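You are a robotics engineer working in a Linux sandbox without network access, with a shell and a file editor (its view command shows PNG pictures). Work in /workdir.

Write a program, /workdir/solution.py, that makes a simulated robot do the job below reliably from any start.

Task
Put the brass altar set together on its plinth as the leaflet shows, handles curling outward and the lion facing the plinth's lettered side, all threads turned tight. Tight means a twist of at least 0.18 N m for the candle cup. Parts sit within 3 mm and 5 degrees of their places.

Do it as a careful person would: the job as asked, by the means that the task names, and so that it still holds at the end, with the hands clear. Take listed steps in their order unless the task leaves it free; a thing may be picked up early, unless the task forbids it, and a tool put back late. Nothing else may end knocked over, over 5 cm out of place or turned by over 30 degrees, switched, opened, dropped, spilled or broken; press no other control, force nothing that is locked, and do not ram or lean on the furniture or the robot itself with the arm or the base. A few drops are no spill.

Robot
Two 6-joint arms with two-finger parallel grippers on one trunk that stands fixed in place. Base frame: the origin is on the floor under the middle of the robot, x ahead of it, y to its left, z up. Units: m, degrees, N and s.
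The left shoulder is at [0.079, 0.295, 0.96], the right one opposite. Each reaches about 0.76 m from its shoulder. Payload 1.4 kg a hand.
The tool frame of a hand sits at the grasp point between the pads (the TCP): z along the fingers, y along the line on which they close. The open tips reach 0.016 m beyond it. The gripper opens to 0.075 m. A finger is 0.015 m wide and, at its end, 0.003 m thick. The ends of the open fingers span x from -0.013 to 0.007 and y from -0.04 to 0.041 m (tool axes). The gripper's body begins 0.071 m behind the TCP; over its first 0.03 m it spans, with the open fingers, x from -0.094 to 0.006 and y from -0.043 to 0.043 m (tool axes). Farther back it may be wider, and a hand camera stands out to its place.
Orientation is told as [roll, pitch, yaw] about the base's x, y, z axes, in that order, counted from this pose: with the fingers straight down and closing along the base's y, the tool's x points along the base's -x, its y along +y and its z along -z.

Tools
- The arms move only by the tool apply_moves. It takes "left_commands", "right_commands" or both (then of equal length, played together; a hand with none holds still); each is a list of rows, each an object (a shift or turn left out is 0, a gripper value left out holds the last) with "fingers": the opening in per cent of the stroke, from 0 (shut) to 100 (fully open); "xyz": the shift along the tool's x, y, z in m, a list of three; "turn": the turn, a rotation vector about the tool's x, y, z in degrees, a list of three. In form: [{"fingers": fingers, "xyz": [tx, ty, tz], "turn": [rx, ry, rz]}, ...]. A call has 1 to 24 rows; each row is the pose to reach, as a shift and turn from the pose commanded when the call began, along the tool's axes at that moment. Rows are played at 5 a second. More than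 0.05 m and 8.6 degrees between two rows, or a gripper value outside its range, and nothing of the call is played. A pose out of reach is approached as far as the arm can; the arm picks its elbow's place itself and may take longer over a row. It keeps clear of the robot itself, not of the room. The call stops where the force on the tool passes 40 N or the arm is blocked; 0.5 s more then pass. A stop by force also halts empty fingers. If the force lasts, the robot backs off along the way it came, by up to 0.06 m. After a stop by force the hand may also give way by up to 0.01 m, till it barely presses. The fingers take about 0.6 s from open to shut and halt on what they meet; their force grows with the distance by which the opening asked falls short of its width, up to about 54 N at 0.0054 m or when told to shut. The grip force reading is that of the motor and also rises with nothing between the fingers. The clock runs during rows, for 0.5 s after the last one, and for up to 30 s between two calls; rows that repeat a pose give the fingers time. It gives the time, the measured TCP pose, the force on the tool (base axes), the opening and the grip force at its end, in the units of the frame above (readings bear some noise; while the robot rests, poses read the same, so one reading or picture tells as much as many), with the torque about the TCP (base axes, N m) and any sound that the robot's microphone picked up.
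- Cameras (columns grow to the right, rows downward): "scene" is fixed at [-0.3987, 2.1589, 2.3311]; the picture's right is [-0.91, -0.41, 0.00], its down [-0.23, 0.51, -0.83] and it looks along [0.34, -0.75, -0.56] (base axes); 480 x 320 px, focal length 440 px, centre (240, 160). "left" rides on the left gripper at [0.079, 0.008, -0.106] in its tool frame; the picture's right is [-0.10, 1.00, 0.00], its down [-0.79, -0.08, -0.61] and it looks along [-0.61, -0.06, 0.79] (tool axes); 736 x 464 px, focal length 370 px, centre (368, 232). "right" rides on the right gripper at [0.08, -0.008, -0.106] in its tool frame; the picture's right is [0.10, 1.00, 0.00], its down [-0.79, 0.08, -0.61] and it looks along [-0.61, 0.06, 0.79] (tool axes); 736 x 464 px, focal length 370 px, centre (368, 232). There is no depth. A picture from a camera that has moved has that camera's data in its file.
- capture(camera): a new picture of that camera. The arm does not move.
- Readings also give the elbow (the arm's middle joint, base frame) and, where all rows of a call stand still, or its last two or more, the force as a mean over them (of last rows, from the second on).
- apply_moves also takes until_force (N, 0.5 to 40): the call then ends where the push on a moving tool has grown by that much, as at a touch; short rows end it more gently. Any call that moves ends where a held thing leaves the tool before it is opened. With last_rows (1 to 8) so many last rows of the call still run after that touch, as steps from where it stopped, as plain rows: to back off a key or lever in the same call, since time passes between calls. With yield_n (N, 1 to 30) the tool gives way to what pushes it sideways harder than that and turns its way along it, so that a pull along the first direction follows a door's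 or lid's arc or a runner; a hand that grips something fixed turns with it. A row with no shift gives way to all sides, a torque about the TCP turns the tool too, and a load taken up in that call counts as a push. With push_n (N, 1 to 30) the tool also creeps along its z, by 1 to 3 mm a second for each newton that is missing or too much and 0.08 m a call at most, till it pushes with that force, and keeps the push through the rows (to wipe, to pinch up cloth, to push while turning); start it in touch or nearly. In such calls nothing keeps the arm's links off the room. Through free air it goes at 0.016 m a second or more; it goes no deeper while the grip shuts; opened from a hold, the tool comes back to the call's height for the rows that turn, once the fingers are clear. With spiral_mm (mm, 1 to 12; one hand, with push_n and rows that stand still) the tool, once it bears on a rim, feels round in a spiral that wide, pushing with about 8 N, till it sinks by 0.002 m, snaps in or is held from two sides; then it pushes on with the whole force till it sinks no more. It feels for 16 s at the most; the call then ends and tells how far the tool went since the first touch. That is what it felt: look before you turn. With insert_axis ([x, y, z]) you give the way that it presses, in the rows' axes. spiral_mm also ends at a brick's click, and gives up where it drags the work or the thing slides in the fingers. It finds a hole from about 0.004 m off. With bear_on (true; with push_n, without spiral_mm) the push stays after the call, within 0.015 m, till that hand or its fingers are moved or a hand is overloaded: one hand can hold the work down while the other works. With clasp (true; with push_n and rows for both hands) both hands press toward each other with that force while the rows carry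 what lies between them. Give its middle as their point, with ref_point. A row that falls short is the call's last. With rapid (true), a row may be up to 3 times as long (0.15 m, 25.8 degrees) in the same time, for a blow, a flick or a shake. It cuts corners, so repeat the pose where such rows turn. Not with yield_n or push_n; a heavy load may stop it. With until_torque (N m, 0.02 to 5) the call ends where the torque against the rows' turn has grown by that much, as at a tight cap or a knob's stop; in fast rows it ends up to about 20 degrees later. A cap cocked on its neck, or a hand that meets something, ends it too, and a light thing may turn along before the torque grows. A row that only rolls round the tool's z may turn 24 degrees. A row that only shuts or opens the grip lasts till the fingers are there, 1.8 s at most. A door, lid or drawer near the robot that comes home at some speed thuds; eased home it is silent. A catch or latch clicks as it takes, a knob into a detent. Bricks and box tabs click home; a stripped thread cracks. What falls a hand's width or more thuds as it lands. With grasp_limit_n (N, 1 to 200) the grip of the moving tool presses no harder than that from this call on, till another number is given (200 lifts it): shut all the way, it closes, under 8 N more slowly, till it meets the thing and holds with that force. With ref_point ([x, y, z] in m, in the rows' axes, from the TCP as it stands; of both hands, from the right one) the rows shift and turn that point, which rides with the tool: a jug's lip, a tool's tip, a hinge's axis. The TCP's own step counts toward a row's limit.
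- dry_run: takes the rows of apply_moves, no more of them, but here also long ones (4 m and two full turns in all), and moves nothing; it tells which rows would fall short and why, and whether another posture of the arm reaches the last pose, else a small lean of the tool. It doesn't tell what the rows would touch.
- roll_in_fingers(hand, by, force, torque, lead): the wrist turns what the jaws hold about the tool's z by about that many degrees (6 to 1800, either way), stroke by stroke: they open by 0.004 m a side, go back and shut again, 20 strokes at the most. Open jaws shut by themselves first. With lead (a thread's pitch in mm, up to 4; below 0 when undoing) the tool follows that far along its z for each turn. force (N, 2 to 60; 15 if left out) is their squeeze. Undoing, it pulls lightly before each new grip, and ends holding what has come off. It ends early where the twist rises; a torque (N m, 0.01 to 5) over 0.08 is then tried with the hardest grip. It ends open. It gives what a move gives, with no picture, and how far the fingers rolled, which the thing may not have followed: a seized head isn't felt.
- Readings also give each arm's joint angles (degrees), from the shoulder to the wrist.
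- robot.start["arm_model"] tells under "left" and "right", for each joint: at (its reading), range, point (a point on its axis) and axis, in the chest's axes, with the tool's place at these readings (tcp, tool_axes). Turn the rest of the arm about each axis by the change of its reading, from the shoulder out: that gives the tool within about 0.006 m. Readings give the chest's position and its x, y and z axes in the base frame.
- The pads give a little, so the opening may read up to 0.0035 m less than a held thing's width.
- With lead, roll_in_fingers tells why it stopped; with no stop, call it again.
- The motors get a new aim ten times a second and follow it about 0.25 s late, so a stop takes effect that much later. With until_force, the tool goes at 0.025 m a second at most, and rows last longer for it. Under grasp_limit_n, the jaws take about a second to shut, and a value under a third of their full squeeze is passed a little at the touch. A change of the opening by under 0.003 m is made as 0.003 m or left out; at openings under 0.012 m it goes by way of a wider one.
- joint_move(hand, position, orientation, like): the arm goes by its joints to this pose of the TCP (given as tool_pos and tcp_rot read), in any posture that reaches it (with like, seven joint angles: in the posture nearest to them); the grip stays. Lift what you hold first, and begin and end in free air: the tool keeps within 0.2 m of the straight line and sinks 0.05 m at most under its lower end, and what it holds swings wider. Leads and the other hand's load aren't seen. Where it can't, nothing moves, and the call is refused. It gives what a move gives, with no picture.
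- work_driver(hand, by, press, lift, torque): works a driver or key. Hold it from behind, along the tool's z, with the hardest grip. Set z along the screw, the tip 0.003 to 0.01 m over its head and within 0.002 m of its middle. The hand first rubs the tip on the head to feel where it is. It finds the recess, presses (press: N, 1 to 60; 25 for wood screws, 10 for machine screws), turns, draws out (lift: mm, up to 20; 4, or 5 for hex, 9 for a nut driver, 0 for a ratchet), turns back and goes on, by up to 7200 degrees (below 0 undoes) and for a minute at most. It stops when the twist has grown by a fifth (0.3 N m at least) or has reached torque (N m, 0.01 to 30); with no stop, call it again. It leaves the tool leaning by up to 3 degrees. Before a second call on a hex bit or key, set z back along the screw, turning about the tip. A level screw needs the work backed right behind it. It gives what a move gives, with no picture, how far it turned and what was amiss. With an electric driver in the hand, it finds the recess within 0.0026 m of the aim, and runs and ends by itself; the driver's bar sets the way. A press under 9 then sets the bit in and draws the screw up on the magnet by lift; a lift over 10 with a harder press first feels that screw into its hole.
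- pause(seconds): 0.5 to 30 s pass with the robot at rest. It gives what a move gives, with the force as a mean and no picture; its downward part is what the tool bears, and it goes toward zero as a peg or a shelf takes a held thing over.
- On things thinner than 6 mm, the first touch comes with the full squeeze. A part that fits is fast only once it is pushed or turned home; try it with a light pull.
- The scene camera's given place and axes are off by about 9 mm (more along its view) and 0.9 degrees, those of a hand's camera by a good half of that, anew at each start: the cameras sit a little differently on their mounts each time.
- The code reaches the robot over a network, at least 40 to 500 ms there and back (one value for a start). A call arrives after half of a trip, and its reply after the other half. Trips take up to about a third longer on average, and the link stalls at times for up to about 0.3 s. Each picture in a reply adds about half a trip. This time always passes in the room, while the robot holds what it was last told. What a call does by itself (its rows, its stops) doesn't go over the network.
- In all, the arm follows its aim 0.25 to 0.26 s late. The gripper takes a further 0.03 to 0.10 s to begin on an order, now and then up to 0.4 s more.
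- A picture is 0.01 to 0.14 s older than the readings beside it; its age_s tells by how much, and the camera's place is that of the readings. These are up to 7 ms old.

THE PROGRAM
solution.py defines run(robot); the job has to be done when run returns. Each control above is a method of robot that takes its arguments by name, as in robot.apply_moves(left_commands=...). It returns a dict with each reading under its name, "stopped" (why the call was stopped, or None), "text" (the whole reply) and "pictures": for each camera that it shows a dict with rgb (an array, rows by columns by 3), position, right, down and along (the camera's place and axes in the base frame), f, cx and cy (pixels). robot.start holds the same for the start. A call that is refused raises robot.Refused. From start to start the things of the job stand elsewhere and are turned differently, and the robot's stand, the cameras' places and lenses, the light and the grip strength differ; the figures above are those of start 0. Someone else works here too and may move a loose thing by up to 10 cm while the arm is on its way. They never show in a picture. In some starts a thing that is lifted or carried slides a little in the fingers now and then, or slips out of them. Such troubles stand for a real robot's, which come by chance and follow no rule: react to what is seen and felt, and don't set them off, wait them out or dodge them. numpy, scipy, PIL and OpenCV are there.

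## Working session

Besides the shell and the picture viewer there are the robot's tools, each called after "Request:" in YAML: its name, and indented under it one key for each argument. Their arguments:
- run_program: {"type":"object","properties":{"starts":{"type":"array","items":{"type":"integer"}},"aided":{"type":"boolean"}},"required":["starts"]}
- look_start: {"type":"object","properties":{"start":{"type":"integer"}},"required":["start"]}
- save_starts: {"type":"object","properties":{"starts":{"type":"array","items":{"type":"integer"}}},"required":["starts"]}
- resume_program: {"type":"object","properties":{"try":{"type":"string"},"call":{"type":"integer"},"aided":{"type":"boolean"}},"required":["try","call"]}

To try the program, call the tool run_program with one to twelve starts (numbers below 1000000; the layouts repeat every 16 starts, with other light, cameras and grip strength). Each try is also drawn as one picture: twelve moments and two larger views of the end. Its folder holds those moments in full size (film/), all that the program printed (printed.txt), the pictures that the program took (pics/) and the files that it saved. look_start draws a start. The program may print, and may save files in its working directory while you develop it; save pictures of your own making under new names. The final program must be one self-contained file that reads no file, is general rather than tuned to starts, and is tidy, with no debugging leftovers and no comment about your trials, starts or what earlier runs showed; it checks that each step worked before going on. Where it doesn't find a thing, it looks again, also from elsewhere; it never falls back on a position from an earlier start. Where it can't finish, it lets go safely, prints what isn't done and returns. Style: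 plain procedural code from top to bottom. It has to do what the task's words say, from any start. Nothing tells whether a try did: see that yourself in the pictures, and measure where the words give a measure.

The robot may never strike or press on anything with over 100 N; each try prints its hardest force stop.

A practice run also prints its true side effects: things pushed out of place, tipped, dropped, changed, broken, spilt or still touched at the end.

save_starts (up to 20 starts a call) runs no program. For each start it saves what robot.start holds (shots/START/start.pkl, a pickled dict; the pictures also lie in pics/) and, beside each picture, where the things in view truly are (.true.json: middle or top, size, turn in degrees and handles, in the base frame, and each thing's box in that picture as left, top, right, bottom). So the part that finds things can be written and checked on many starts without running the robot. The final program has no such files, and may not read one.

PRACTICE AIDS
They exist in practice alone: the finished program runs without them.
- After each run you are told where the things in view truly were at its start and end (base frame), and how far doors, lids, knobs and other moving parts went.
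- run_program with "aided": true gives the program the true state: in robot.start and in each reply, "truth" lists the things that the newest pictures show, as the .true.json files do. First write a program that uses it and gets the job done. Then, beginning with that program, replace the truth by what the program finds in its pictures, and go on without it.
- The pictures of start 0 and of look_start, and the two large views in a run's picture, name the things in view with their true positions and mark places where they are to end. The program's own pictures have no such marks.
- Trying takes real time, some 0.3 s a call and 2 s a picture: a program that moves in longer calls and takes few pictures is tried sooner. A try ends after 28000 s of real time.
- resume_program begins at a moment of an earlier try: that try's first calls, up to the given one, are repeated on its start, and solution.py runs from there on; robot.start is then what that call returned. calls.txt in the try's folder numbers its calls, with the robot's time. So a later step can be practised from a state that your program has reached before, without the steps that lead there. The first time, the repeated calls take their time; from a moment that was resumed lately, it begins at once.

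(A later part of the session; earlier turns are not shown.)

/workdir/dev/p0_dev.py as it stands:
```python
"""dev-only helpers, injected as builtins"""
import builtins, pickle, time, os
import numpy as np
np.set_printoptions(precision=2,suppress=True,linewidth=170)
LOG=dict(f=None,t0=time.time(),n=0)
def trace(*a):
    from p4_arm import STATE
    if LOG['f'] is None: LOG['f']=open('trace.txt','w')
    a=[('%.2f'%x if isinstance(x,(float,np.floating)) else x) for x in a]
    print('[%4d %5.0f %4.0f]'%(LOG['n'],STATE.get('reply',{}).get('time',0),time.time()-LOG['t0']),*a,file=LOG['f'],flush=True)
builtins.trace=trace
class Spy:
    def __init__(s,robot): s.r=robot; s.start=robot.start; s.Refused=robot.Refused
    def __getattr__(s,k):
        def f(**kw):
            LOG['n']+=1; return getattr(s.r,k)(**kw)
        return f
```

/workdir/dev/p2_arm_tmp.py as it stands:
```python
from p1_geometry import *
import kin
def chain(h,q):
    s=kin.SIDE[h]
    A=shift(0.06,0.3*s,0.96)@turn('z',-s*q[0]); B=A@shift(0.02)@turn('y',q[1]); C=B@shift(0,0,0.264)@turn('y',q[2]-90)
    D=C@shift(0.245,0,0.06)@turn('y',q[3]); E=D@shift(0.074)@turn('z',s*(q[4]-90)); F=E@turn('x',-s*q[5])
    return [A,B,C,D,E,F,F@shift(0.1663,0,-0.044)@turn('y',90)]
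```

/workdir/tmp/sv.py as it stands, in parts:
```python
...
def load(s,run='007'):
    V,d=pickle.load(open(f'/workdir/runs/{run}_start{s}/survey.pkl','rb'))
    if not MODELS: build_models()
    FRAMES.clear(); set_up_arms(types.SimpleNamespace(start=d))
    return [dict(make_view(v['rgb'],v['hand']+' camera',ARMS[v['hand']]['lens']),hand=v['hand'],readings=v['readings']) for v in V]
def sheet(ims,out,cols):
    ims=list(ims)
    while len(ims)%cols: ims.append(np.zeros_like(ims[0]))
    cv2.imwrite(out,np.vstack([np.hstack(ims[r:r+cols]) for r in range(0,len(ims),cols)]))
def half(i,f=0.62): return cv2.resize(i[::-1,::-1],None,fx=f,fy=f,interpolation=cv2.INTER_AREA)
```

```bash
cd /workdir && cat dev/p4_arm.py solution.py tmp/sv.py tmp/truth.py
```

```text
from p3_vision import *  # DEV
from scipy.spatial import cKDTree

# ---------------------------------------------------------------- the arms

SIDES = {"left": 1, "right": -1}
LIMITS = np.array([[-148, 173], [-88, 118], [20, 175], [-88, 88], [2, 178], [-118, 118]])
UPPER_ARM, FOREARM = 0.264, np.array([0.245, 0.06])
FINGERS_DOWN = turn("y", 180)
STROKE = 0.075
ARMS = {}
STATE = {}


class Setback(Exception):
    """A step went wrong in a way that another look and another try may mend."""


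def other(hand):
    return "right" if hand == "left" else "left"


def shoulder(hand):
    return STATE["chest"] @ shift(0.06, 0.3 * SIDES[hand])


def joint_frames(hand, q):
    """The frames of the six joints and of the tool."""
    side, q = SIDES[hand], np.moveaxis(q, -1, 0)
    frames = [shoulder(hand) @ turn("z", -side * q[0])]
    for link in (shift(0.02) @ turn("y", q[1]), shift(z=UPPER_ARM) @ turn("y", q[2] - 90),
                 shift(FOREARM[0], 0, FOREARM[1]) @ turn("y", q[3]), shift(0.074) @ turn("z", side * (q[4] - 90)),
                 turn("x", -side * q[5]), shift(0.1663, 0, -0.044) @ turn("y", 90)):
        frames.append(frames[-1] @ link)
    return frames


def solve_joints(hand, T):
    """The joint angles for tool poses, and the degrees left to the nearest limit."""
    side, T = SIDES[hand], inverse(shoulder(hand)) @ T
    wrist = T[..., :3, 3] - 0.1663 * T[..., :3, 2] - 0.044 * T[..., :3, 0]
    swing = heading(wrist)
    T = turn("z", -swing) @ T
    yaw, pitch = np.arcsin(np.clip(T[..., 1, 2], -1, 1)), np.arctan2(-T[..., 2, 2], T[..., 0, 2])
    rest = turn("z", -np.degrees(yaw)) @ turn("y", -np.degrees(pitch)) @ T
    out = np.hypot(wrist[..., 0], wrist[..., 1]) - 0.02 - 0.074 * np.cos(pitch)
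    high = wrist[..., 2] + 0.074 * np.sin(pitch)
    a, b, c = UPPER_ARM, np.hypot(*FOREARM), np.hypot(out, high)
    raised = np.arctan2(out, high) - np.arccos(np.clip((a * a + c * c - b * b) / (2 * a * c), -1, 1))
    bent = np.arccos(np.clip((c * c - a * a - b * b) / (2 * a * b), -1, 1)) + np.arctan2(*FOREARM[::-1])
    q = np.degrees(np.stack([-side * np.radians(swing), raised, bent, pitch - raised - bent + np.pi / 2,
                             np.pi / 2 + side * yaw, -side * np.arctan2(rest[..., 2, 1], rest[..., 1, 1])], -1))
    return q, np.minimum(q - LIMITS[:, 0], LIMITS[:, 1] - q).min(-1)


def leaning(azimuth, tilt, roll=0):
    """Fingers tilted from straight down toward an azimuth, then rolled."""
    return turn("z", azimuth) @ turn("y", -np.asarray(tilt)) @ FINGERS_DOWN @ turn("z", roll)


def joints(hand):
    return ARMS[hand]["read"] + ARMS[hand]["offsets"]


def stage(readings):
    """Set the hands' frames from their joint readings and openings."""
    for hand, (q, opening) in readings.items():
        ARMS[hand].update(read=q, opening=opening)
        FRAMES[hand]["rel"] = joint_frames(hand, joints(hand))[-1]
        FRAMES[hand + " finger +"]["rel"] = shift(y=opening / 2)
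        FRAMES[hand + " finger -"]["rel"] = shift(y=-opening / 2)


def read_pose(reply, hand):
    R = Rotation.from_euler("xyz", reply[hand + "_tcp_rot"], degrees=True).as_matrix()
    return pose(R, reply[hand + "_tool_pos"]) @ FINGERS_DOWN


def take_readings(reply):
    STATE["reply"] = reply
    STATE["readings"] = {h: (solve_joints(h, read_pose(reply, h))[0], reply[h + "_opening"]) for h in SIDES}
    stage(STATE["readings"])


def set_up_arms(robot):
    start = robot.start
    STATE.update(robot=robot, table=None,
                 chest=pose(Rotation.from_matrix(np.array(start["chest axes"]).T).as_matrix(), start["chest position"]))
    for hand in SIDES:
        picture = start["pictures"][hand]
        R = Rotation.from_matrix(np.array([picture["right"], picture["down"], picture["along"]]).T).as_matrix()
        ARMS[hand] = dict(offsets=np.zeros(6), lens=np.array([picture["f"], picture["cx"] - 0.5, picture["cy"] - 0.5]))
        add_frame(hand, None, np.eye(4))
        add_frame(hand + " camera", hand, inverse(read_pose(start, hand)) @ pose(R, picture["position"]))
        for kind in ("finger +", "finger -", "palm"):
            add_frame(hand + " " + kind, hand, np.eye(4), kind)
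    take_readings(start)


def held(hand):
    return next((name for name, frame in FRAMES.items() if frame["parent"] == hand and not name.startswith(hand)), None)


def obstacles():
    return [name for name in bodies() if lineage(name)[-1] not in SIDES]


# ---------------------------------------------------------------- clearance


def hand_spheres(opening):
    """Centres, radii and wanted extra room of spheres that fill a hand, in its tool frame."""
    levels, spheres = np.array(FINGER), []
    for z in (14.7, 10, 4, -3, -12, -23, -36, -50):
        back, front, inner, outer = (np.interp(z, levels[:, 0], levels[:, k]) for k in range(1, 5))
        r = (outer - inner) / 2
        for x in np.linspace(back + r - 1, front - r + 1, min(6, int((front - back) / max(4, 2.2 * r)) + 1)):
            spheres += [(x, k * (opening / MM / 2 + inner + r), z, r, (14.7 - z) / 20) for k in (-1, 1)]
    wide = max(30, opening / MM / 2 + 12)
    spheres += [(x, y, -76, 19, 5) for x in np.linspace(-78, -8, 4) for y in np.linspace(-wide, wide, 5)]
    spheres += [(-44, 0, z, 32, 6) for z in (-105, -135, -166)] + [(x, 0, -125, 9, 5) for x in (0, 16, 32, 48, 64)]
    spheres += [(85, 0, -118, 24, 4)]
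    spheres = np.array(spheres) * MM
    return spheres[:, :3], spheres[:, 3], spheres[:, 4]


def coarse_skin(kind, spacing=0.009):
    skin = MODELS[kind]["skin"]
    return skin[np.unique(np.floor(skin / spacing), axis=0, return_index=True)[1]]


def arm_spheres(hand, q, opening, load=None):
    """World centres (poses x spheres x 3) and padded radii for an arm, its hand and points that it carries."""
    frames = joint_frames(hand, q)
    centres, radii, extra = hand_spheres(opening)
    links = [apply(frames[1], [(0, 0, z) for z in (0.12, 0.19, 0.264)]),
             apply(frames[2], [(x, 0, 0.06) for x in np.linspace(0.03, 0.245, 6)]),
             apply(frames[3], [(0.04, 0, 0.03), (0.074, 0, 0.045)]), apply(frames[4], [(0, 0, 0)])]
    load = np.zeros((0, 3)) if load is None else load
    points = np.concatenate(links + [apply(frames[-1], np.vstack([centres, load]))], 1)
    return points, np.r_[np.full(12, 0.048), radii + extra, np.full(len(load), 1.5 * MM)]


def carried(hand):
    name = held(hand)
    return name and apply(FRAMES[name]["rel"], coarse_skin(FRAMES[name]["kind"]))


def room_from_things(points, radii, names):
    """How far each sphere is from the table, the robot's trunk and the named things, up to a few centimetres."""
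    room = np.maximum(points[..., 0] - 0.15, points[..., 2] - STATE["chest"][2, 3] + 0.05) - radii
    room = np.minimum(room, np.hypot(points[..., 0], points[..., 1]) - 0.1 - radii)
    if STATE["table"] is not None:
        room = np.minimum(room, points[..., 2] - STATE["table"] - radii)
    radii = np.broadcast_to(radii, room.shape)
    for name in names:
        model, W = FRAMES[name]["model"], world(name)
        middle, size = apply(W, (model["low"] + model["high"]) / 2), np.linalg.norm(model["high"] - model["low"]) / 2
        near = np.sum((points - middle) ** 2, -1) < (size + radii + 0.03) ** 2
        if near.any():
            room[near] = np.minimum(room[near], model_distance(model, apply(inverse(W), points[near])) - radii[near])
    return room


def room_between(points, radii, other_points, other_radii):
    room = np.full(points.shape[:-1], 1.0)
    near = ((points > other_points.min(0) - 0.12) & (points < other_points.max(0) + 0.12)).all(-1)
    if near.any():
        d, k = cKDTree(other_points).query(points[near], 6)
        room[near] = (d - other_radii[k]).min(1) - np.broadcast_to(radii, room.shape)[near]
    return room


def clearance(hand, q, opening, load=None, skip=(), mind_other=True):
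    """The least room round an arm for each row of joint angles."""
    points, radii = arm_spheres(hand, q, opening, load)
    room = room_from_things(points, radii, [name for name in obstacles() if name not in skip]).min(1)
    lens = apply(joint_frames(hand, q)[-1], [(0.085, 0, -0.118), (0, 0, 0)])
    room = np.minimum(room, np.linalg.norm(lens[:, :, None] - points[:, None, :9], axis=3).min((1, 2)) - 0.075)
    if mind_other:
        there, sizes = arm_spheres(other(hand), joints(other(hand))[None], ARMS[other(hand)]["opening"],
                                   carried(other(hand)))
        room = np.minimum(room, room_between(points, radii, there[0], sizes).min(1) - 0.004)
    return room


# ---------------------------------------------------------------- moves


def play(hand, poses, **options):
    """Lead the tool through the poses; returns why it was stopped, or None."""
    q = solve_joints(hand, np.array(poses))[0] - ARMS[hand]["offsets"]
    aims, now = joint_frames(hand, q)[-1], read_pose(STATE["reply"], hand)
    for first in range(0, len(aims), 24):
        twists = [to_twist(inverse(now) @ T) for T in aims[first:first + 24]]
        rows = [dict(xyz=x[:3].tolist(), turn=np.degrees(x[3:]).tolist()) for x in twists]
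        take_readings(STATE["robot"].apply_moves(**{hand + "_commands": rows}, **options))
        if STATE["reply"]["stopped"]:
            trace("stopped", STATE["reply"]["stopped"][:110])  # DEV
            return STATE["reply"]["stopped"]
        now = aims[first:first + 24][-1]
    return None


def between(A, B, step=0.02, angle=6.0):
    """Poses along the straight way from A to B."""
    distance, degrees = gap(A, B)
    x, count = to_twist(inverse(A) @ B), int(max(distance / step, degrees / angle)) + 1
    return [A @ from_twist(x * (k + 1) / count) for k in range(count)]


def glide(hand, goal, step=0.02, **options):
    """A straight move that has to get through."""
    stopped = play(hand, between(joint_frames(hand, joints(hand))[-1], goal, step), **options)
    if stopped:
        raise Setback("the %s arm was stopped: %s" % (hand, stopped))


def settle(hand, goal, tolerance, tries=5, weights=(1, 1, 1)):
    """Repeat small moves until the joints' friction has let the tool come close to the goal."""
    for _ in range(tries):
        if np.linalg.norm((world(hand) - goal)[:3, 3] * weights) < tolerance and gap(world(hand), goal)[1] < 0.8:
            return
        glide(hand, goal)


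def joint_path(hand, corners, step):
    """Joint angles along straight lines in joint space, a row's length apart."""
    path = []
    for a, b in zip(corners, corners[1:]):
        q = a + np.linspace(0, 1, 81)[:, None] * (b - a)
        T = joint_frames(hand, q)[-1]
        cosine = (np.sum(T[1:, :3, :3] * T[:-1, :3, :3], (1, 2)) - 1) / 2
        rows = np.r_[0, np.cumsum(np.maximum(np.linalg.norm(np.diff(T[:, :3, 3], axis=0), axis=1) / step,
                                             np.degrees(np.arccos(np.clip(cosine, -1, 1))) / 7.5))]
        share = np.interp(np.linspace(0, rows[-1], int(rows[-1]) + 2)[1:], rows, np.linspace(0, 1, 81))
        path += list(a + share[:, None] * (b - a))


def find_path(hand, goal, step):
    """Corners of a free way to the goal's joint angles: direct, or over higher and nearer postures."""
    start, random, load, opening = joints(hand), np.random.default_rng(0), carried(hand), ARMS[hand]["opening"]
    ends = joint_frames(hand, np.array([start, goal]))[-1]
    ends_room = clearance(hand, np.array([start, goal]), opening, load)
    ways = [[start, goal]]
    for k in range(260):
        size = 0.25 + k / 130
        lifts = [np.minimum(random.uniform(0, 0.11) * size, 0.25) * UP
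                 - random.uniform(0, 0.06) * size * unit((T - shoulder(hand))[:3, 3] * [1, 1, 0]) for T in ends]
        vias = [solve_joints(hand, shift(*lift) @ T)[0] for lift, T in zip(lifts, ends)]
        if k % 3 == 2:
            vias.insert(1, np.mean(vias, 0) + size * random.normal([0, -12, 5, 0, 0, 0], [8, 8, 10, 12, 10, 15]))
        ways.append([start] + [np.clip(q, LIMITS[:, 0] + 4, LIMITS[:, 1] - 4) for q in vias] + [goal])
    best = (-1.0, None)
    for corners in ways:
        path = joint_path(hand, corners, step / 2)
        away = np.linalg.norm(joint_frames(hand, path)[-1][:, None, :3, 3] - ends[:, :3, 3], axis=2)
        spare = (clearance(hand, path, opening, load) - np.minimum((ends_room + 0.3 * away).min(1), 0.025)).min()
        if spare > -0.002:
            return corners
        best = max(best, (spare, corners), key=lambda way: way[0])
    if best[0] < -0.012:
        raise Setback("no free way for the %s arm" % hand)
    return best[1]


def travel(hand, goal):
    """Go to a tool pose through free air."""
    step = 0.025 if held(hand) else 0.04
    path = joint_path(hand, find_path(hand, solve_joints(hand, goal)[0], step), step)
    stopped = play(hand, joint_frames(hand, path)[-1])
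    if stopped:
        raise Setback("the %s arm was stopped on its way: %s" % (hand, stopped))


def park(hand):
    """Draw an arm back beside the trunk."""
    rest = shoulder(hand) @ shift(0.13, 0.2 * SIDES[hand], 0.06) @ leaning(30 * SIDES[hand], 0)
    if gap(world(hand), rest)[0] > 0.02:
        travel(hand, rest)


def move_fingers(hand, opening, **options):
    rows = [dict(fingers=float(np.clip(100 * opening / STROKE, 0, 100)))]
    take_readings(STATE["robot"].apply_moves(**{hand + "_commands": rows}, **options))


def look(hand):
    """A picture from a hand's camera, with the readings that belong to it."""
    picture = STATE["robot"].capture(camera=hand)["pictures"][hand]
    take_readings(STATE["reply"])
    view = make_view(picture["rgb"], hand + " camera", ARMS[hand]["lens"])
    return dict(view, hand=hand, readings=STATE["readings"])
import os; os.environ['OPENBLAS_NUM_THREADS']='1'
import sys
sys.path.insert(0,'/workdir/dev')
import p0_dev, pickle
from p4_arm import *
def run(robot):
    build_models(); set_up_arms(p0_dev.Spy(robot)); V=[]
    for h in SIDES: move_fingers(h,STROKE)
    park('right')
    for h in SIDES:
        s=SIDES[h]
        for x,y,az,tilt in ((0.17,0.17,10,0),(0.33,0.17,10,22),(0.34,-0.05,0,22),(0.18,-0.05,0,0),(0.18,-0.24,-10,2),(0.33,-0.25,-10,22)):
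            travel(h,shoulder(h)@shift(x,s*y,0.04)@leaning(s*az,tilt)); v=look(h); V.append(dict(rgb=v['rgb'],hand=h,readings=v['readings']))
            trace(h,gap(world(h),shoulder(h)@shift(x,s*y,0.04)@leaning(s*az,tilt)))
        park(h)
    pickle.dump((V,{k:v for k,v in robot.start.items()}),open('survey.pkl','wb'))
import os; os.environ['OPENBLAS_NUM_THREADS']='1'
import sys; sys.path.insert(0,'/workdir/dev')
import p0_dev,pickle,types,glob,builtins
from p4_arm import *
builtins.trace=lambda *a:print(*[('%.2f'%x if isinstance(x,(float,np.floating)) else x) for x in a])
def load(s,run='007'):
    V,d=pickle.load(open(f'/workdir/runs/{run}_start{s}/survey.pkl','rb'))
    if not MODELS: build_models()
    FRAMES.clear(); set_up_arms(types.SimpleNamespace(start=d))
    return [dict(make_view(v['rgb'],v['hand']+' camera',ARMS[v['hand']]['lens']),hand=v['hand'],readings=v['readings']) for v in V]
def sheet(ims,out,cols):
    ims=list(ims)
    while len(ims)%cols: ims.append(np.zeros_like(ims[0]))
    cv2.imwrite(out,np.vstack([np.hstack(ims[r:r+cols]) for r in range(0,len(ims),cols)]))
def half(i,f=0.62): return cv2.resize(i[::-1,::-1],None,fx=f,fy=f,interpolation=cv2.INTER_AREA)
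import json,glob,pickle
def truth(s):
    out={}
    for c in ['scene','left','right']:
        for t in json.load(open(f'/workdir/shots/{s}/pics/000_{c}.true.json'))['things']:
            out[(t['name'],tuple(t['centre']))]=t
    return sorted(out.values(),key=lambda t:t['name'])
if __name__=='__main__':
  for s in range(16):
    d=pickle.load(open(f'/workdir/shots/{s}/start.pkl','rb'))
    print('== start',s,'L',d['left_tool_pos'],'R',d['right_tool_pos'],'chest',d['chest position'],'scene',d['pictures']['scene']['position'],d['pictures']['scene']['rgb'].shape,d['pictures']['left']['f'],d['pictures']['right']['f'], 'head' in d['text'])
    print('  '+'; '.join(f"{t['name'].split()[-1] if t['name']!='copper ash cup' else 'ash'} {t['centre'][0]:.3f},{t['centre'][1]:.3f},{t['centre'][2]:.3f} y{t['yaw']:.0f} t{t['tilt']}" for t in truth(s)))
```

View /workdir/start0/pics/000_scene.png

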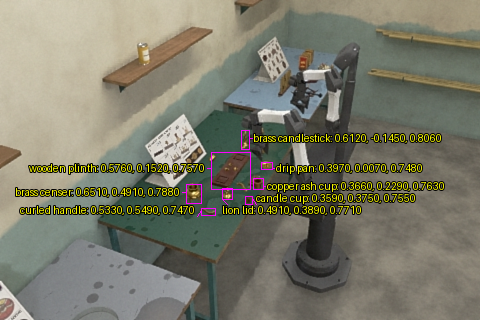

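```bash
cd /workdir && python3 tmp/truth.py | grep -v '^==' | cut -c1-700; cat tmp/a.py; cat shots/0/pics/000_scene.true.json | head -60
```

```text
  candlestick 0.612,-0.145,0.806 y-150 t0; candlestick 0.518,-0.218,0.806 y90 t0; censer 0.651,0.491,0.788 y-75 t0; cup 0.359,0.375,0.755 y-83 t78; cup 0.743,0.092,0.755 y85 t78; ash 0.366,0.229,0.763 y-4 t0; handle 0.533,0.549,0.747 y-100 t90; handle 0.446,0.278,0.747 y55 t90; pan 0.501,-0.122,0.748 y55 t0; pan 0.397,0.007,0.748 y-169 t0; lid 0.491,0.389,0.771 y-2 t0; plinth 0.576,0.152,0.757 y-89 t0
  candlestick 0.702,-0.013,0.806 y-130 t0; candlestick 0.703,-0.190,0.806 y5 t0; censer 0.631,0.504,0.788 y140 t0; cup 0.459,0.120,0.755 y176 t78; cup 0.447,0.352,0.755 y156 t78; ash 0.362,0.434,0.763 y94 t0; handle 0.460,0.216,0.747 y50 t90; handle 0.352,0.346,0.747 y-129 t90; pan 0.447,-0.090,0.748 y-89 t0; pan 0.423,0.014,0.748 y24 t0; lid 0.454,0.470,0.771 y132 t0; plinth 0.555,0.200,0.757 y-90 t0
  candlestick 0.662,-0.047,0.806 y53 t0; candlestick 0.723,-0.246,0.806 y-12 t0; censer 0.597,0.304,0.788 y-102 t0; cup 0.465,0.241,0.755 y86 t78; cup 0.476,-0.206,0.755 y34 t78; ash 0.698,0.071,0.763 y158 t0; handle 0.368,0.083,0.747 y157 t90; handle 0.402,-0.097,0.747 y-102 t90; pan 0.579,-0.316,0.748 y-99 t0; pan 0.469,-0.306,0.748 y-19 t0; lid 0.486,0.383,0.771 y-107 t0; plinth 0.528,0.021,0.757 y-90 t0
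  candlestick 0.543,-0.332,0.806 y-116 t0; candlestick 0.637,-0.192,0.806 y137 t0; censer 0.659,0.326,0.788 y-81 t0; cup 0.614,0.209,0.755 y34 t78; cup 0.390,0.057,0.755 y-165 t78; ash 0.510,0.418,0.763 y-8 t0; handle 0.402,0.211,0.747 y-169 t90; handle 0.649,0.107,0.747 y111 t90; pan 0.358,-0.043,0.748 y-135 t0; pan 0.489,-0.153,0.748 y-23 t0; lid 0.364,0.343,0.771 y-114 t0; plinth 0.505,0.150,0.757 y-90 t0
  candlestick 0.544,-0.147,0.806 y108 t0; candlestick 0.534,-0.312,0.806 y158 t0; censer 0.539,0.453,0.788 y167 t0; cup 0.412,0.075,0.755 y-68 t78; cup 0.401,-0.113,0.755 y108 t78; ash 0.332,0.264,0.763 y176 t0; handle 0.337,0.005,0.747 y-13 t90; handle 0.452,-0.202,0.747 y142 t90; pan 0.681,-0.011,0.748 y-126 t0; pan 0.698,-0.289,0.748 y59 t0; lid 0.386,0.364,0.771 y-177 t0; plinth 0.513,0.109,0.757 y-89 t0
  candlestick 0.697,-0.050,0.806 y10 t0; candlestick 0.708,0.078,0.806 y-117 t0; censer 0.532,0.377,0.788 y-17 t0; cup 0.654,-0.134,0.755 y77 t78; cup 0.560,-0.372,0.755 y62 t78; ash 0.430,0.523,0.763 y133 t0; handle 0.409,-0.027,0.747 y59 t90; handle 0.412,0.060,0.747 y98 t90; pan 0.388,-0.275,0.748 y-180 t0; pan 0.534,-0.261,0.748 y-10 t0; lid 0.412,0.359,0.771 y-166 t0; plinth 0.533,0.098,0.757 y-89 t0
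  candlestick 0.666,-0.132,0.806 y-152 t0; candlestick 0.621,-0.238,0.806 y10 t0; censer 0.707,0.246,0.788 y42 t0; cup 0.447,0.174,0.755 y37 t79; cup 0.463,0.269,0.755 y8 t78; ash 0.426,0.348,0.763 y47 t0; handle 0.633,0.454,0.747 y-50 t90; handle 0.410,-0.073,0.747 y175 t90; pan 0.516,-0.314,0.748 y91 t0; pan 0.500,-0.143,0.748 y118 t0; lid 0.401,0.480,0.771 y133 t0; plinth 0.555,0.150,0.757 y-90 t0
  candlestick 0.612,-0.173,0.806 y24 t0; candlestick 0.604,-0.334,0.806 y-141 t0; censer 0.484,0.435,0.788 y-174 t0; cup 0.404,0.080,0.755 y166 t78; cup 0.524,-0.226,0.755 y140 t78; ash 0.320,0.285,0.763 y-56 t0; handle 0.561,0.336,0.747 y-62 t90; handle 0.380,-0.008,0.747 y133 t90; pan 0.378,-0.159,0.748 y6 t0; pan 0.399,-0.436,0.748 y-165 t0; lid 0.416,0.289,0.771 y-161 t0; plinth 0.625,0.071,0.757 y-105 t0
  candlestick 0.629,0.006,0.806 y-154 t0; candlestick 0.534,-0.117,0.806 y93 t0; censer 0.554,0.508,0.788 y-140 t0; cup 0.595,0.246,0.755 y102 t78; cup 0.292,0.071,0.755 y61 t78; ash 0.273,0.394,0.763 y53 t0; handle 0.307,0.318,0.750 y-144 t94; handle 0.273,0.498,0.747 y-6 t90; pan 0.300,-0.111,0.748 y82 t0; pan 0.440,-0.054,0.748 y18 t0; lid 0.351,0.520,0.771 y126 t0; plinth 0.436,0.210,0.757 y-98 t0
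  candlestick 0.594,-0.188,0.806 y-156 t0; candlestick 0.484,-0.255,0.806 y-22 t0; censer 0.607,0.400,0.788 y-177 t0; cup 0.325,-0.094,0.755 y-62 t78; cup 0.380,0.195,0.755 y-175 t78; ash 0.619,0.107,0.763 y-102 t0; handle 0.341,0.325,0.747 y78 t90; handle 0.603,0.203,0.747 y-118 t90; pan 0.630,-0.039,0.748 y81 t0; pan 0.547,-0.411,0.748 y-69 t0; lid 0.417,0.418,0.771 y163 t0; plinth 0.480,0.063,0.757 y-88 t0
  candlestick 0.695,-0.157,0.806 y-12 t0; candlestick 0.629,-0.248,0.806 y93 t0; censer 0.495,0.489,0.788 y163 t0; cup 0.600,-0.006,0.755 y162 t78; cup 0.471,-0.089,0.755 y-155 t78; ash 0.391,0.302,0.763 y23 t0; handle 0.404,0.005,0.747 y27 t90; handle 0.302,0.005,0.747 y100 t90; pan 0.375,-0.150,0.748 y23 t0; pan 0.434,-0.331,0.748 y-54 t0; leaflet 0.732,0.245,0.873 y-90 t0; lid 0.379,0.390,0.771 y-82 t0; plinth 0.505,0.150,0.757 y-90 t0
  candlestick 0.600,-0.128,0.806 y10 t0; censer 0.664,0.507,0.788 y155 t0; cup 0.321,0.286,0.755 y54 t78; cup 0.495,-0.104,0.755 y4 t78; ash 0.339,0.346,0.763 y91 t0; handle 0.331,0.033,0.747 y-131 t90; handle 0.362,0.434,0.747 y-153 t90; pan 0.653,0.156,0.748 y173 t0; pan 0.441,-0.222,0.748 y22 t0; lid 0.507,0.465,0.771 y-171 t0; plinth 0.478,0.179,0.757 y-85 t0
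  candlestick 0.578,-0.273,0.806 y-6 t0; candlestick 0.318,-0.288,0.806 y174 t0; censer 0.553,0.438,0.788 y51 t0; cup 0.613,0.153,0.755 y-95 t78; cup 0.331,-0.044,0.755 y-79 t78; ash 0.354,0.301,0.763 y-13 t0; handle 0.270,0.301,0.747 y2 t90; handle 0.336,0.430,0.747 y46 t90; pan 0.330,-0.191,0.748 y-48 t0; pan 0.583,-0.157,0.748 y83 t0; lid 0.612,0.310,0.771 y89 t0; plinth 0.466,0.085,0.757 y-90 t0
  candlestick 0.680,-0.048,0.806 y113 t0; candlestick 0.568,-0.203,0.806 y-76 t0; censer 0.596,0.453,0.788 y121 t0; cup 0.424,0.036,0.755 y-20 t78; cup 0.398,0.250,0.755 y-124 t78; ash 0.433,0.343,0.763 y-165 t0; handle 0.362,0.104,0.747 y-172 t90; handle 0.572,-0.116,0.747 y-103 t90; pan 0.414,-0.156,0.748 y58 t0; pan 0.484,-0.322,0.748 y72 t0; lid 0.676,0.198,0.771 y71 t0; plinth 0.554,0.119,0.757 y-89 t0
  candlestick 0.571,-0.034,0.806 y-77 t0; candlestick 0.434,-0.199,0.806 y113 t0; censer 0.687,0.551,0.788 y150 t0; cup 0.344,0.130,0.755 y130 t78; cup 0.354,-0.133,0.755 y-90 t78; ash 0.669,0.269,0.763 y162 t0; handle 0.411,0.280,0.747 y170 t90; handle 0.363,0.020,0.747 y41 t90; pan 0.658,0.095,0.748 y154 t0; pan 0.450,-0.087,0.748 y-147 t0; lid 0.504,0.451,0.771 y103 t0; plinth 0.505,0.200,0.757 y-90 t0
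  candlestick 0.536,-0.212,0.806 y149 t0; candlestick 0.495,-0.316,0.806 y14 t0; censer 0.691,0.412,0.788 y-91 t0; cup 0.602,0.035,0.755 y99 t78; cup 0.381,-0.088,0.755 y77 t78; ash 0.359,0.339,0.763 y4 t0; handle 0.468,-0.093,0.747 y64 t90; handle 0.609,0.164,0.747 y0 t90; pan 0.396,-0.194,0.748 y18 t0; pan 0.353,0.016,0.748 y112 t0; lid 0.530,0.493,0.771 y65 t0; plinth 0.499,0.133,0.757 y-90 t0
from sv import *
ims=[]
for s,ks in ((8,(0,3,4,5)),(10,(2,4,7,10)),(14,(1,3,6,11))):
    V=load(s)
    ims+=[half(V[k]['rgb'][:,:,::-1]) for k in ks]
    ims+=[half((255*np.dstack([V[k]['paints'][n] for n in ('wood','brass','copper')])).astype(np.uint8)) for k in ks]
sheet(ims,'tmp/m.png',4)
{"time_s": 0.0, "things": [{"name": "wooden plinth", "centre": [0.576, 0.152, 0.757], "size": [0.35, 0.11, 0.034], "yaw": -89.0, "tilt": 0, "foot_top_z": [0.74, 0.774], "box": [211, 152, 250, 189]}, {"name": "brass censer", "centre": [0.651, 0.491, 0.788], "size": [0.114, 0.087, 0.097], "yaw": -75.0, "tilt": 0, "foot_top_z": [0.74, 0.837], "box": [186, 184, 201, 203]}, {"name": "copper ash cup", "centre": [0.366, 0.229, 0.763], "size": [0.058, 0.058, 0.046], "yaw": -4.0, "tilt": 0, "foot_top_z": [0.74, 0.786], "box": [253, 178, 263, 189]}, {"name": "lion lid", "centre": [0.491, 0.389, 0.771], "size": [0.058, 0.058, 0.063], "yaw": -2.0, "tilt": 0, "foot_top_z": [0.74, 0.803], "box": [222, 188, 232, 199]}, {"name": "curled handle", "centre": [0.533, 0.549, 0.747], "size": [0.03, 0.015, 0.083], "yaw": -100.0, "tilt": 90, "foot_top_z": [0.739, 0.755], "box": [201, 208, 215, 215]}, {"name": "brass candlestick", "centre": [0.612, -0.145, 0.806], "size": [0.05, 0.05, 0.131], "yaw": -150.0, "tilt": 0, "foot_top_z": [0.74, 0.871], "box": [241, 130, 249, 149]}, {"name": "drip pan", "centre": [0.501, -0.122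, 0.748], "size": [0.072, 0.072, 0.016], "yaw": 55.0, "tilt": 0, "foot_top_z": [0.74, 0.756]}, {"name": "curled handle", "centre": [0.446, 0.278, 0.747], "size": [0.03, 0.015, 0.083], "yaw": 55.0, "tilt": 90, "foot_top_z": [0.739, 0.755]}, {"name": "brass candlestick", "centre": [0.518, -0.218, 0.806], "size": [0.05, 0.05, 0.131], "yaw": 90.0, "tilt": 0, "foot_top_z": [0.74, 0.871]}, {"name": "drip pan", "centre": [0.397, 0.007, 0.748], "size": [0.072, 0.072, 0.016], "yaw": -169.0, "tilt": 0, "foot_top_z": [0.74, 0.756], "box": [261, 162, 272, 169]}, {"name": "candle cup", "centre": [0.359, 0.375, 0.755], "size": [0.03, 0.03, 0.037], "yaw": -83.0, "tilt": 78, "foot_top_z": [0.737, 0.773], "box": [245, 196, 252, 204]}, {"name": "candle cup", "centre": [0.743, 0.092, 0.755], "size": [0.03, 0.03, 0.037], "yaw": 85.0, "tilt": 78, "foot_top_z": [0.737, 0.773]}]}
```

```bash
cd /workdir && cat > tmp/a.py <<'E'
from sv import *
ims=[]
V=load(int(sys.argv[1]))
sheet([half(v['rgb'][:,:,::-1],0.66) for v in V],'tmp/m.png',3)
E
python3 tmp/a.py 10
```

```text
(no output)
```

View /workdir/tmp/m.png

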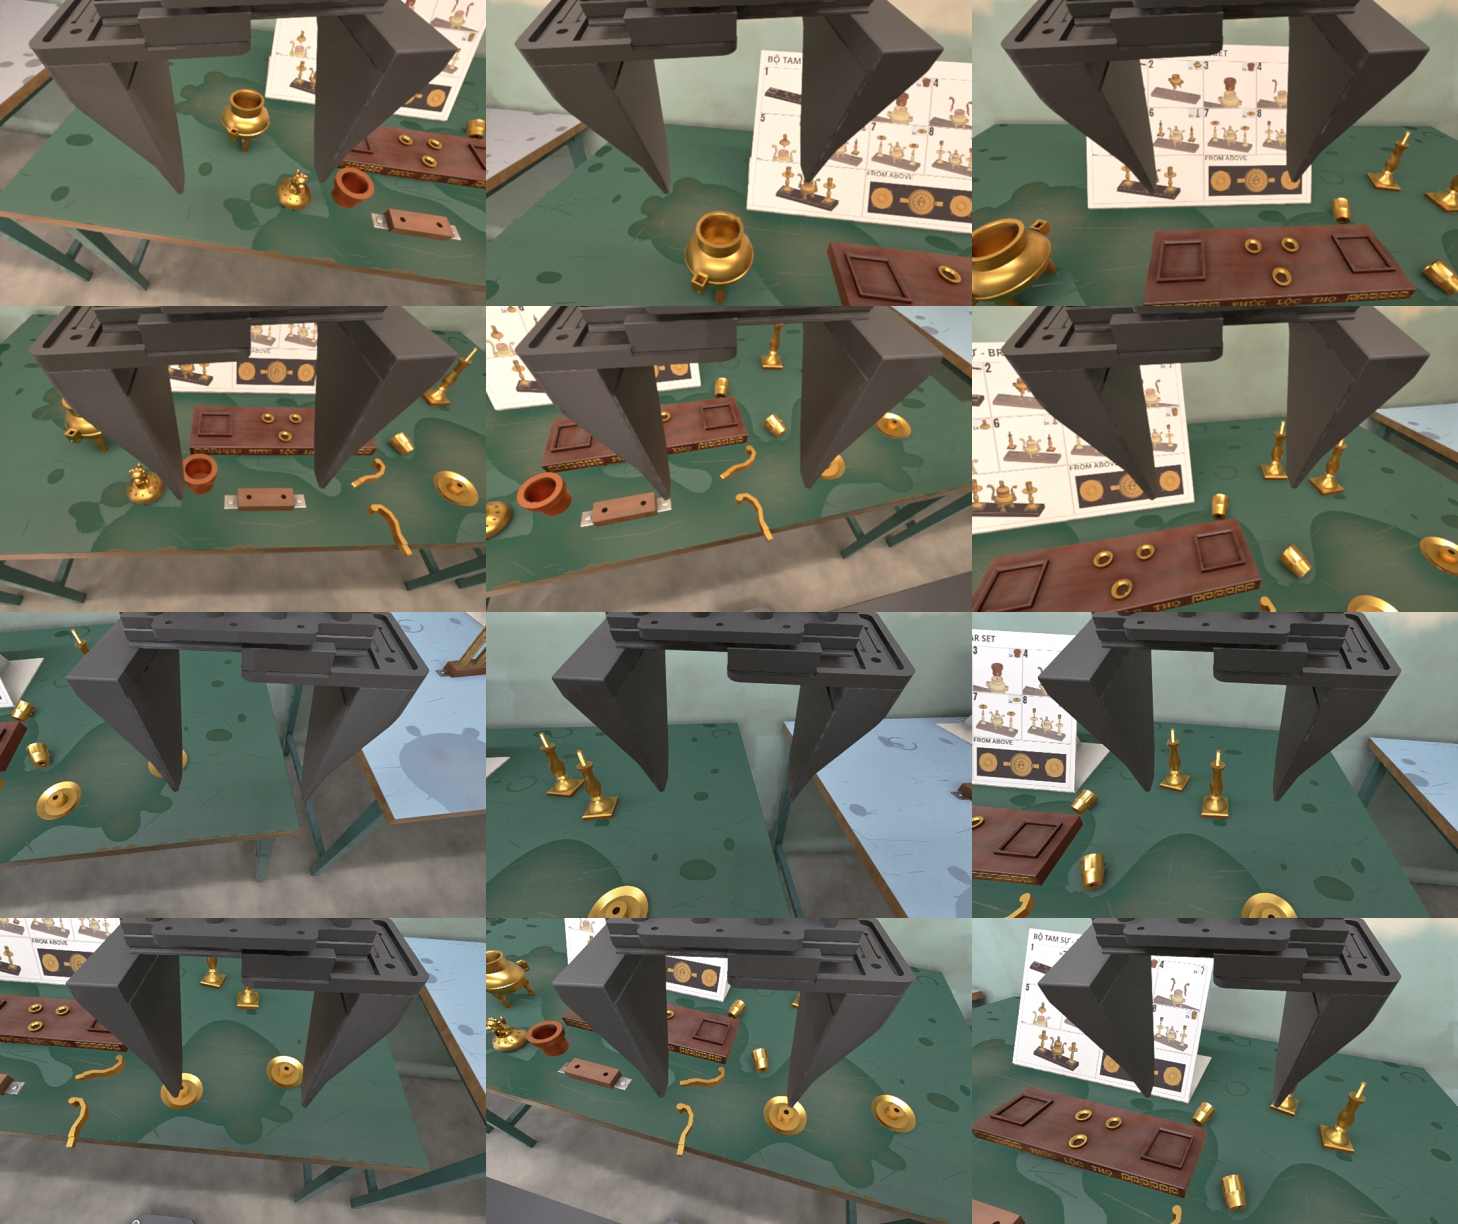

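```bash
cd /workdir && cat tmp/c4.py; cat tmp/mont.py; python3 - <<'E'
import pickle
d=pickle.load(open('shots/3/start.pkl','rb'))
print({k:(v if k not in('pictures','text','arm_model') else '..') for k,v in d.items()})
p=d['pictures']['left']; print({k:v for k,v in p.items() if k!='rgb'})
E
ls runs/007_start0 runs/007_start0/pics | head -40; head -8 runs/007_start0/calls.txt
```

```text
import sys; sys.path.insert(0,'/workdir/dev')
from shapefit import *
from p2_arm_tmp import chain
OFF={'left':([0.03,-0.02,0.12,-0.35,0.45,0.55],[10.93,-0.32,-7.17,-0.14,0.23,-0.07]),'right':([-0.78,1.79,-1.5,1.8,-1.0,-2.38],[-8.2,2.6,3.5,0.28,0.15,-0.47])}
def mount(h): x=np.array(OFF[h][1]); return nudged(kin.CAM[h],np.r_[x[:3]*MM,np.radians(x[3:])])
def truecam(l):
    h=l['hand']; return chain(h,kin.ik(h,kin.tool(l['read'],h))+OFF[h][0])[-1]@mount(h)
LOG=pickle.load(open('/workdir/runs/004_start4/log.pkl','rb'))
def get(tag,W,hand=None):
    V=[l for l in LOG if l['tag'].startswith(tag) and hand in (None,l['hand'])]
    for l in V:
        l['view']=make_view(l['pic']['rgb'],'cam',LENS['left']); l['T']=inverse(truecam(l))@W; l['mount']=mount(l['hand'])
    return V
def rect(l,P,ur,vr,sc=5,grid=10):
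    """image of the plane P (object frame; u along its x, v along its y)"""
    u,v=np.meshgrid(np.arange(ur[0],ur[1],1/sc),np.arange(vr[1],vr[0],-1/sc))
    X=apply(l['T']@P,np.stack([u,v,0*u],-1)*MM); im=sample(l['pic']['rgb'],project(LENS['left'],X),cv2.INTER_CUBIC)[:,:,::-1].copy(); o=im.copy()
    for a in range(int(np.ceil(ur[0]/grid)*grid),ur[1],grid):
        x=int((a-ur[0])*sc); cv2.line(o,(x,0),(x,9999),(255,255,255),1); cv2.putText(im,str(a),(x+1,10),0,0.35,(255,255,0),1)
    for a in range(int(np.ceil(vr[0]/grid)*grid),vr[1],grid):
        y=int((vr[1]-a)*sc); cv2.line(o,(0,y),(9999,y),(255,255,255),1); cv2.putText(im,str(a),(0,y-1),0,0.35,(255,255,0),1)
    return cv2.addWeighted(im,0.8,o,0.2,0)
def facing(l):
    e=inverse(l['T'])[:3,3]; return turn('z',heading(e)+90)@turn('x',90)
def at(x,y,yaw=0): return shift(x,y,0.74)@turn('z',yaw)
import sys,cv2,numpy as np
# usage: mont.py out cols scale rot files...
out,cols,sc,rot=sys.argv[1],int(sys.argv[2]),float(sys.argv[3]),int(sys.argv[4])
ims=[]
for f in sys.argv[5:]:
    i=cv2.imread(f)
    if rot: i=i[::-1,::-1].copy()
    i=cv2.resize(i,None,fx=sc,fy=sc,interpolation=cv2.INTER_CUBIC if sc>1 else cv2.INTER_AREA)
    cv2.putText(i,f.split('/')[-1],(4,14),0,0.5,(0,255,255),1)
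    ims.append(i)
h=max(i.shape[0] for i in ims); w=max(i.shape[1] for i in ims)
ims=[cv2.copyMakeBorder(i,0,h-i.shape[0],0,w-i.shape[1],0) for i in ims]
while len(ims)%cols: ims.append(np.zeros_like(ims[0]))
cv2.imwrite(out,np.vstack([np.hstack(ims[r:r+cols]) for r in range(0,len(ims),cols)]))
{'stopped': None, 'text': '..', 'time': 0.0, 'left_tool_pos': [0.3172, 0.2366, 0.9654], 'left_tcp_rot': [0.2, -0.2, -0.2], 'left_ft_force': [0.4, -0.3, 0.0], 'left_ft_torque': [0.01, 0.0, 0.01], 'left_opening': 0.075, 'left_grasp_force': 0.0, 'left_joint angles': [12.0, 7.7, 0.0, 99.6, 72.5, 90.2, 11.8], 'left_elbow': [0.114, 0.2878, 1.2221], 'right_tool_pos': [0.2688, -0.0434, 0.9975], 'right_tcp_rot': [0.4, 0.2, 0.6], 'right_ft_force': [-0.3, 0.0, -0.9], 'right_ft_torque': [0.01, -0.04, -0.01], 'right_opening': 0.075, 'right_grasp_force': 0.0, 'right_joint angles': [45.3, 19.8, 0.0, 77.3, 82.8, 89.6, 44.7], 'right_elbow': [0.1369, -0.2219, 1.2079], 'chest position': [0.0001, -0.0001, 0.9599], 'chest axes': [[1.0, 0.0, 0.0], [0.0, 1.0, 0.0], [0.0, 0.0, 1.0]], 'head pan, tilt': [5.6, 58.7], 'pictures': '..', 'arm_model': '..'}
{'position': array([0.2368, 0.2437, 1.0713]), 'right': array([0.1033, 0.9946, 0.003 ]), 'down': array([ 0.783 , -0.0832,  0.6164]), 'along': array([ 0.6134, -0.0613, -0.7875]), 'f': 370.1, 'cx': 368.0, 'cy': 232.0, 'age_s': 0.022}
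runs/007_start0:
calls.txt
film
film.png
pics
printed.txt
solution.py
survey.pkl
trace.txt

runs/007_start0/pics:
000_left.json
000_left.png
000_right.json
000_right.png
000_scene.json
000_scene.png
006_left.json
006_left.png
008_left.json
008_left.png
011_left.json
011_left.png
013_left.json
013_left.png
016_left.json
016_left.png
018_left.json
018_left.png
022_right.json
022_right.png
024_right.json
024_right.png
027_right.json
027_right.png
029_right.json
029_right.png
031_right.json
031_right.png
034_right.json
1 3.0 s apply_moves
2 4.0 s apply_moves
3 5.8 s apply_moves
4 8.3 s apply_moves
5 8.7 s capture
6 10.7 s apply_moves
7 11.1 s capture
8 13.3 s apply_moves
```

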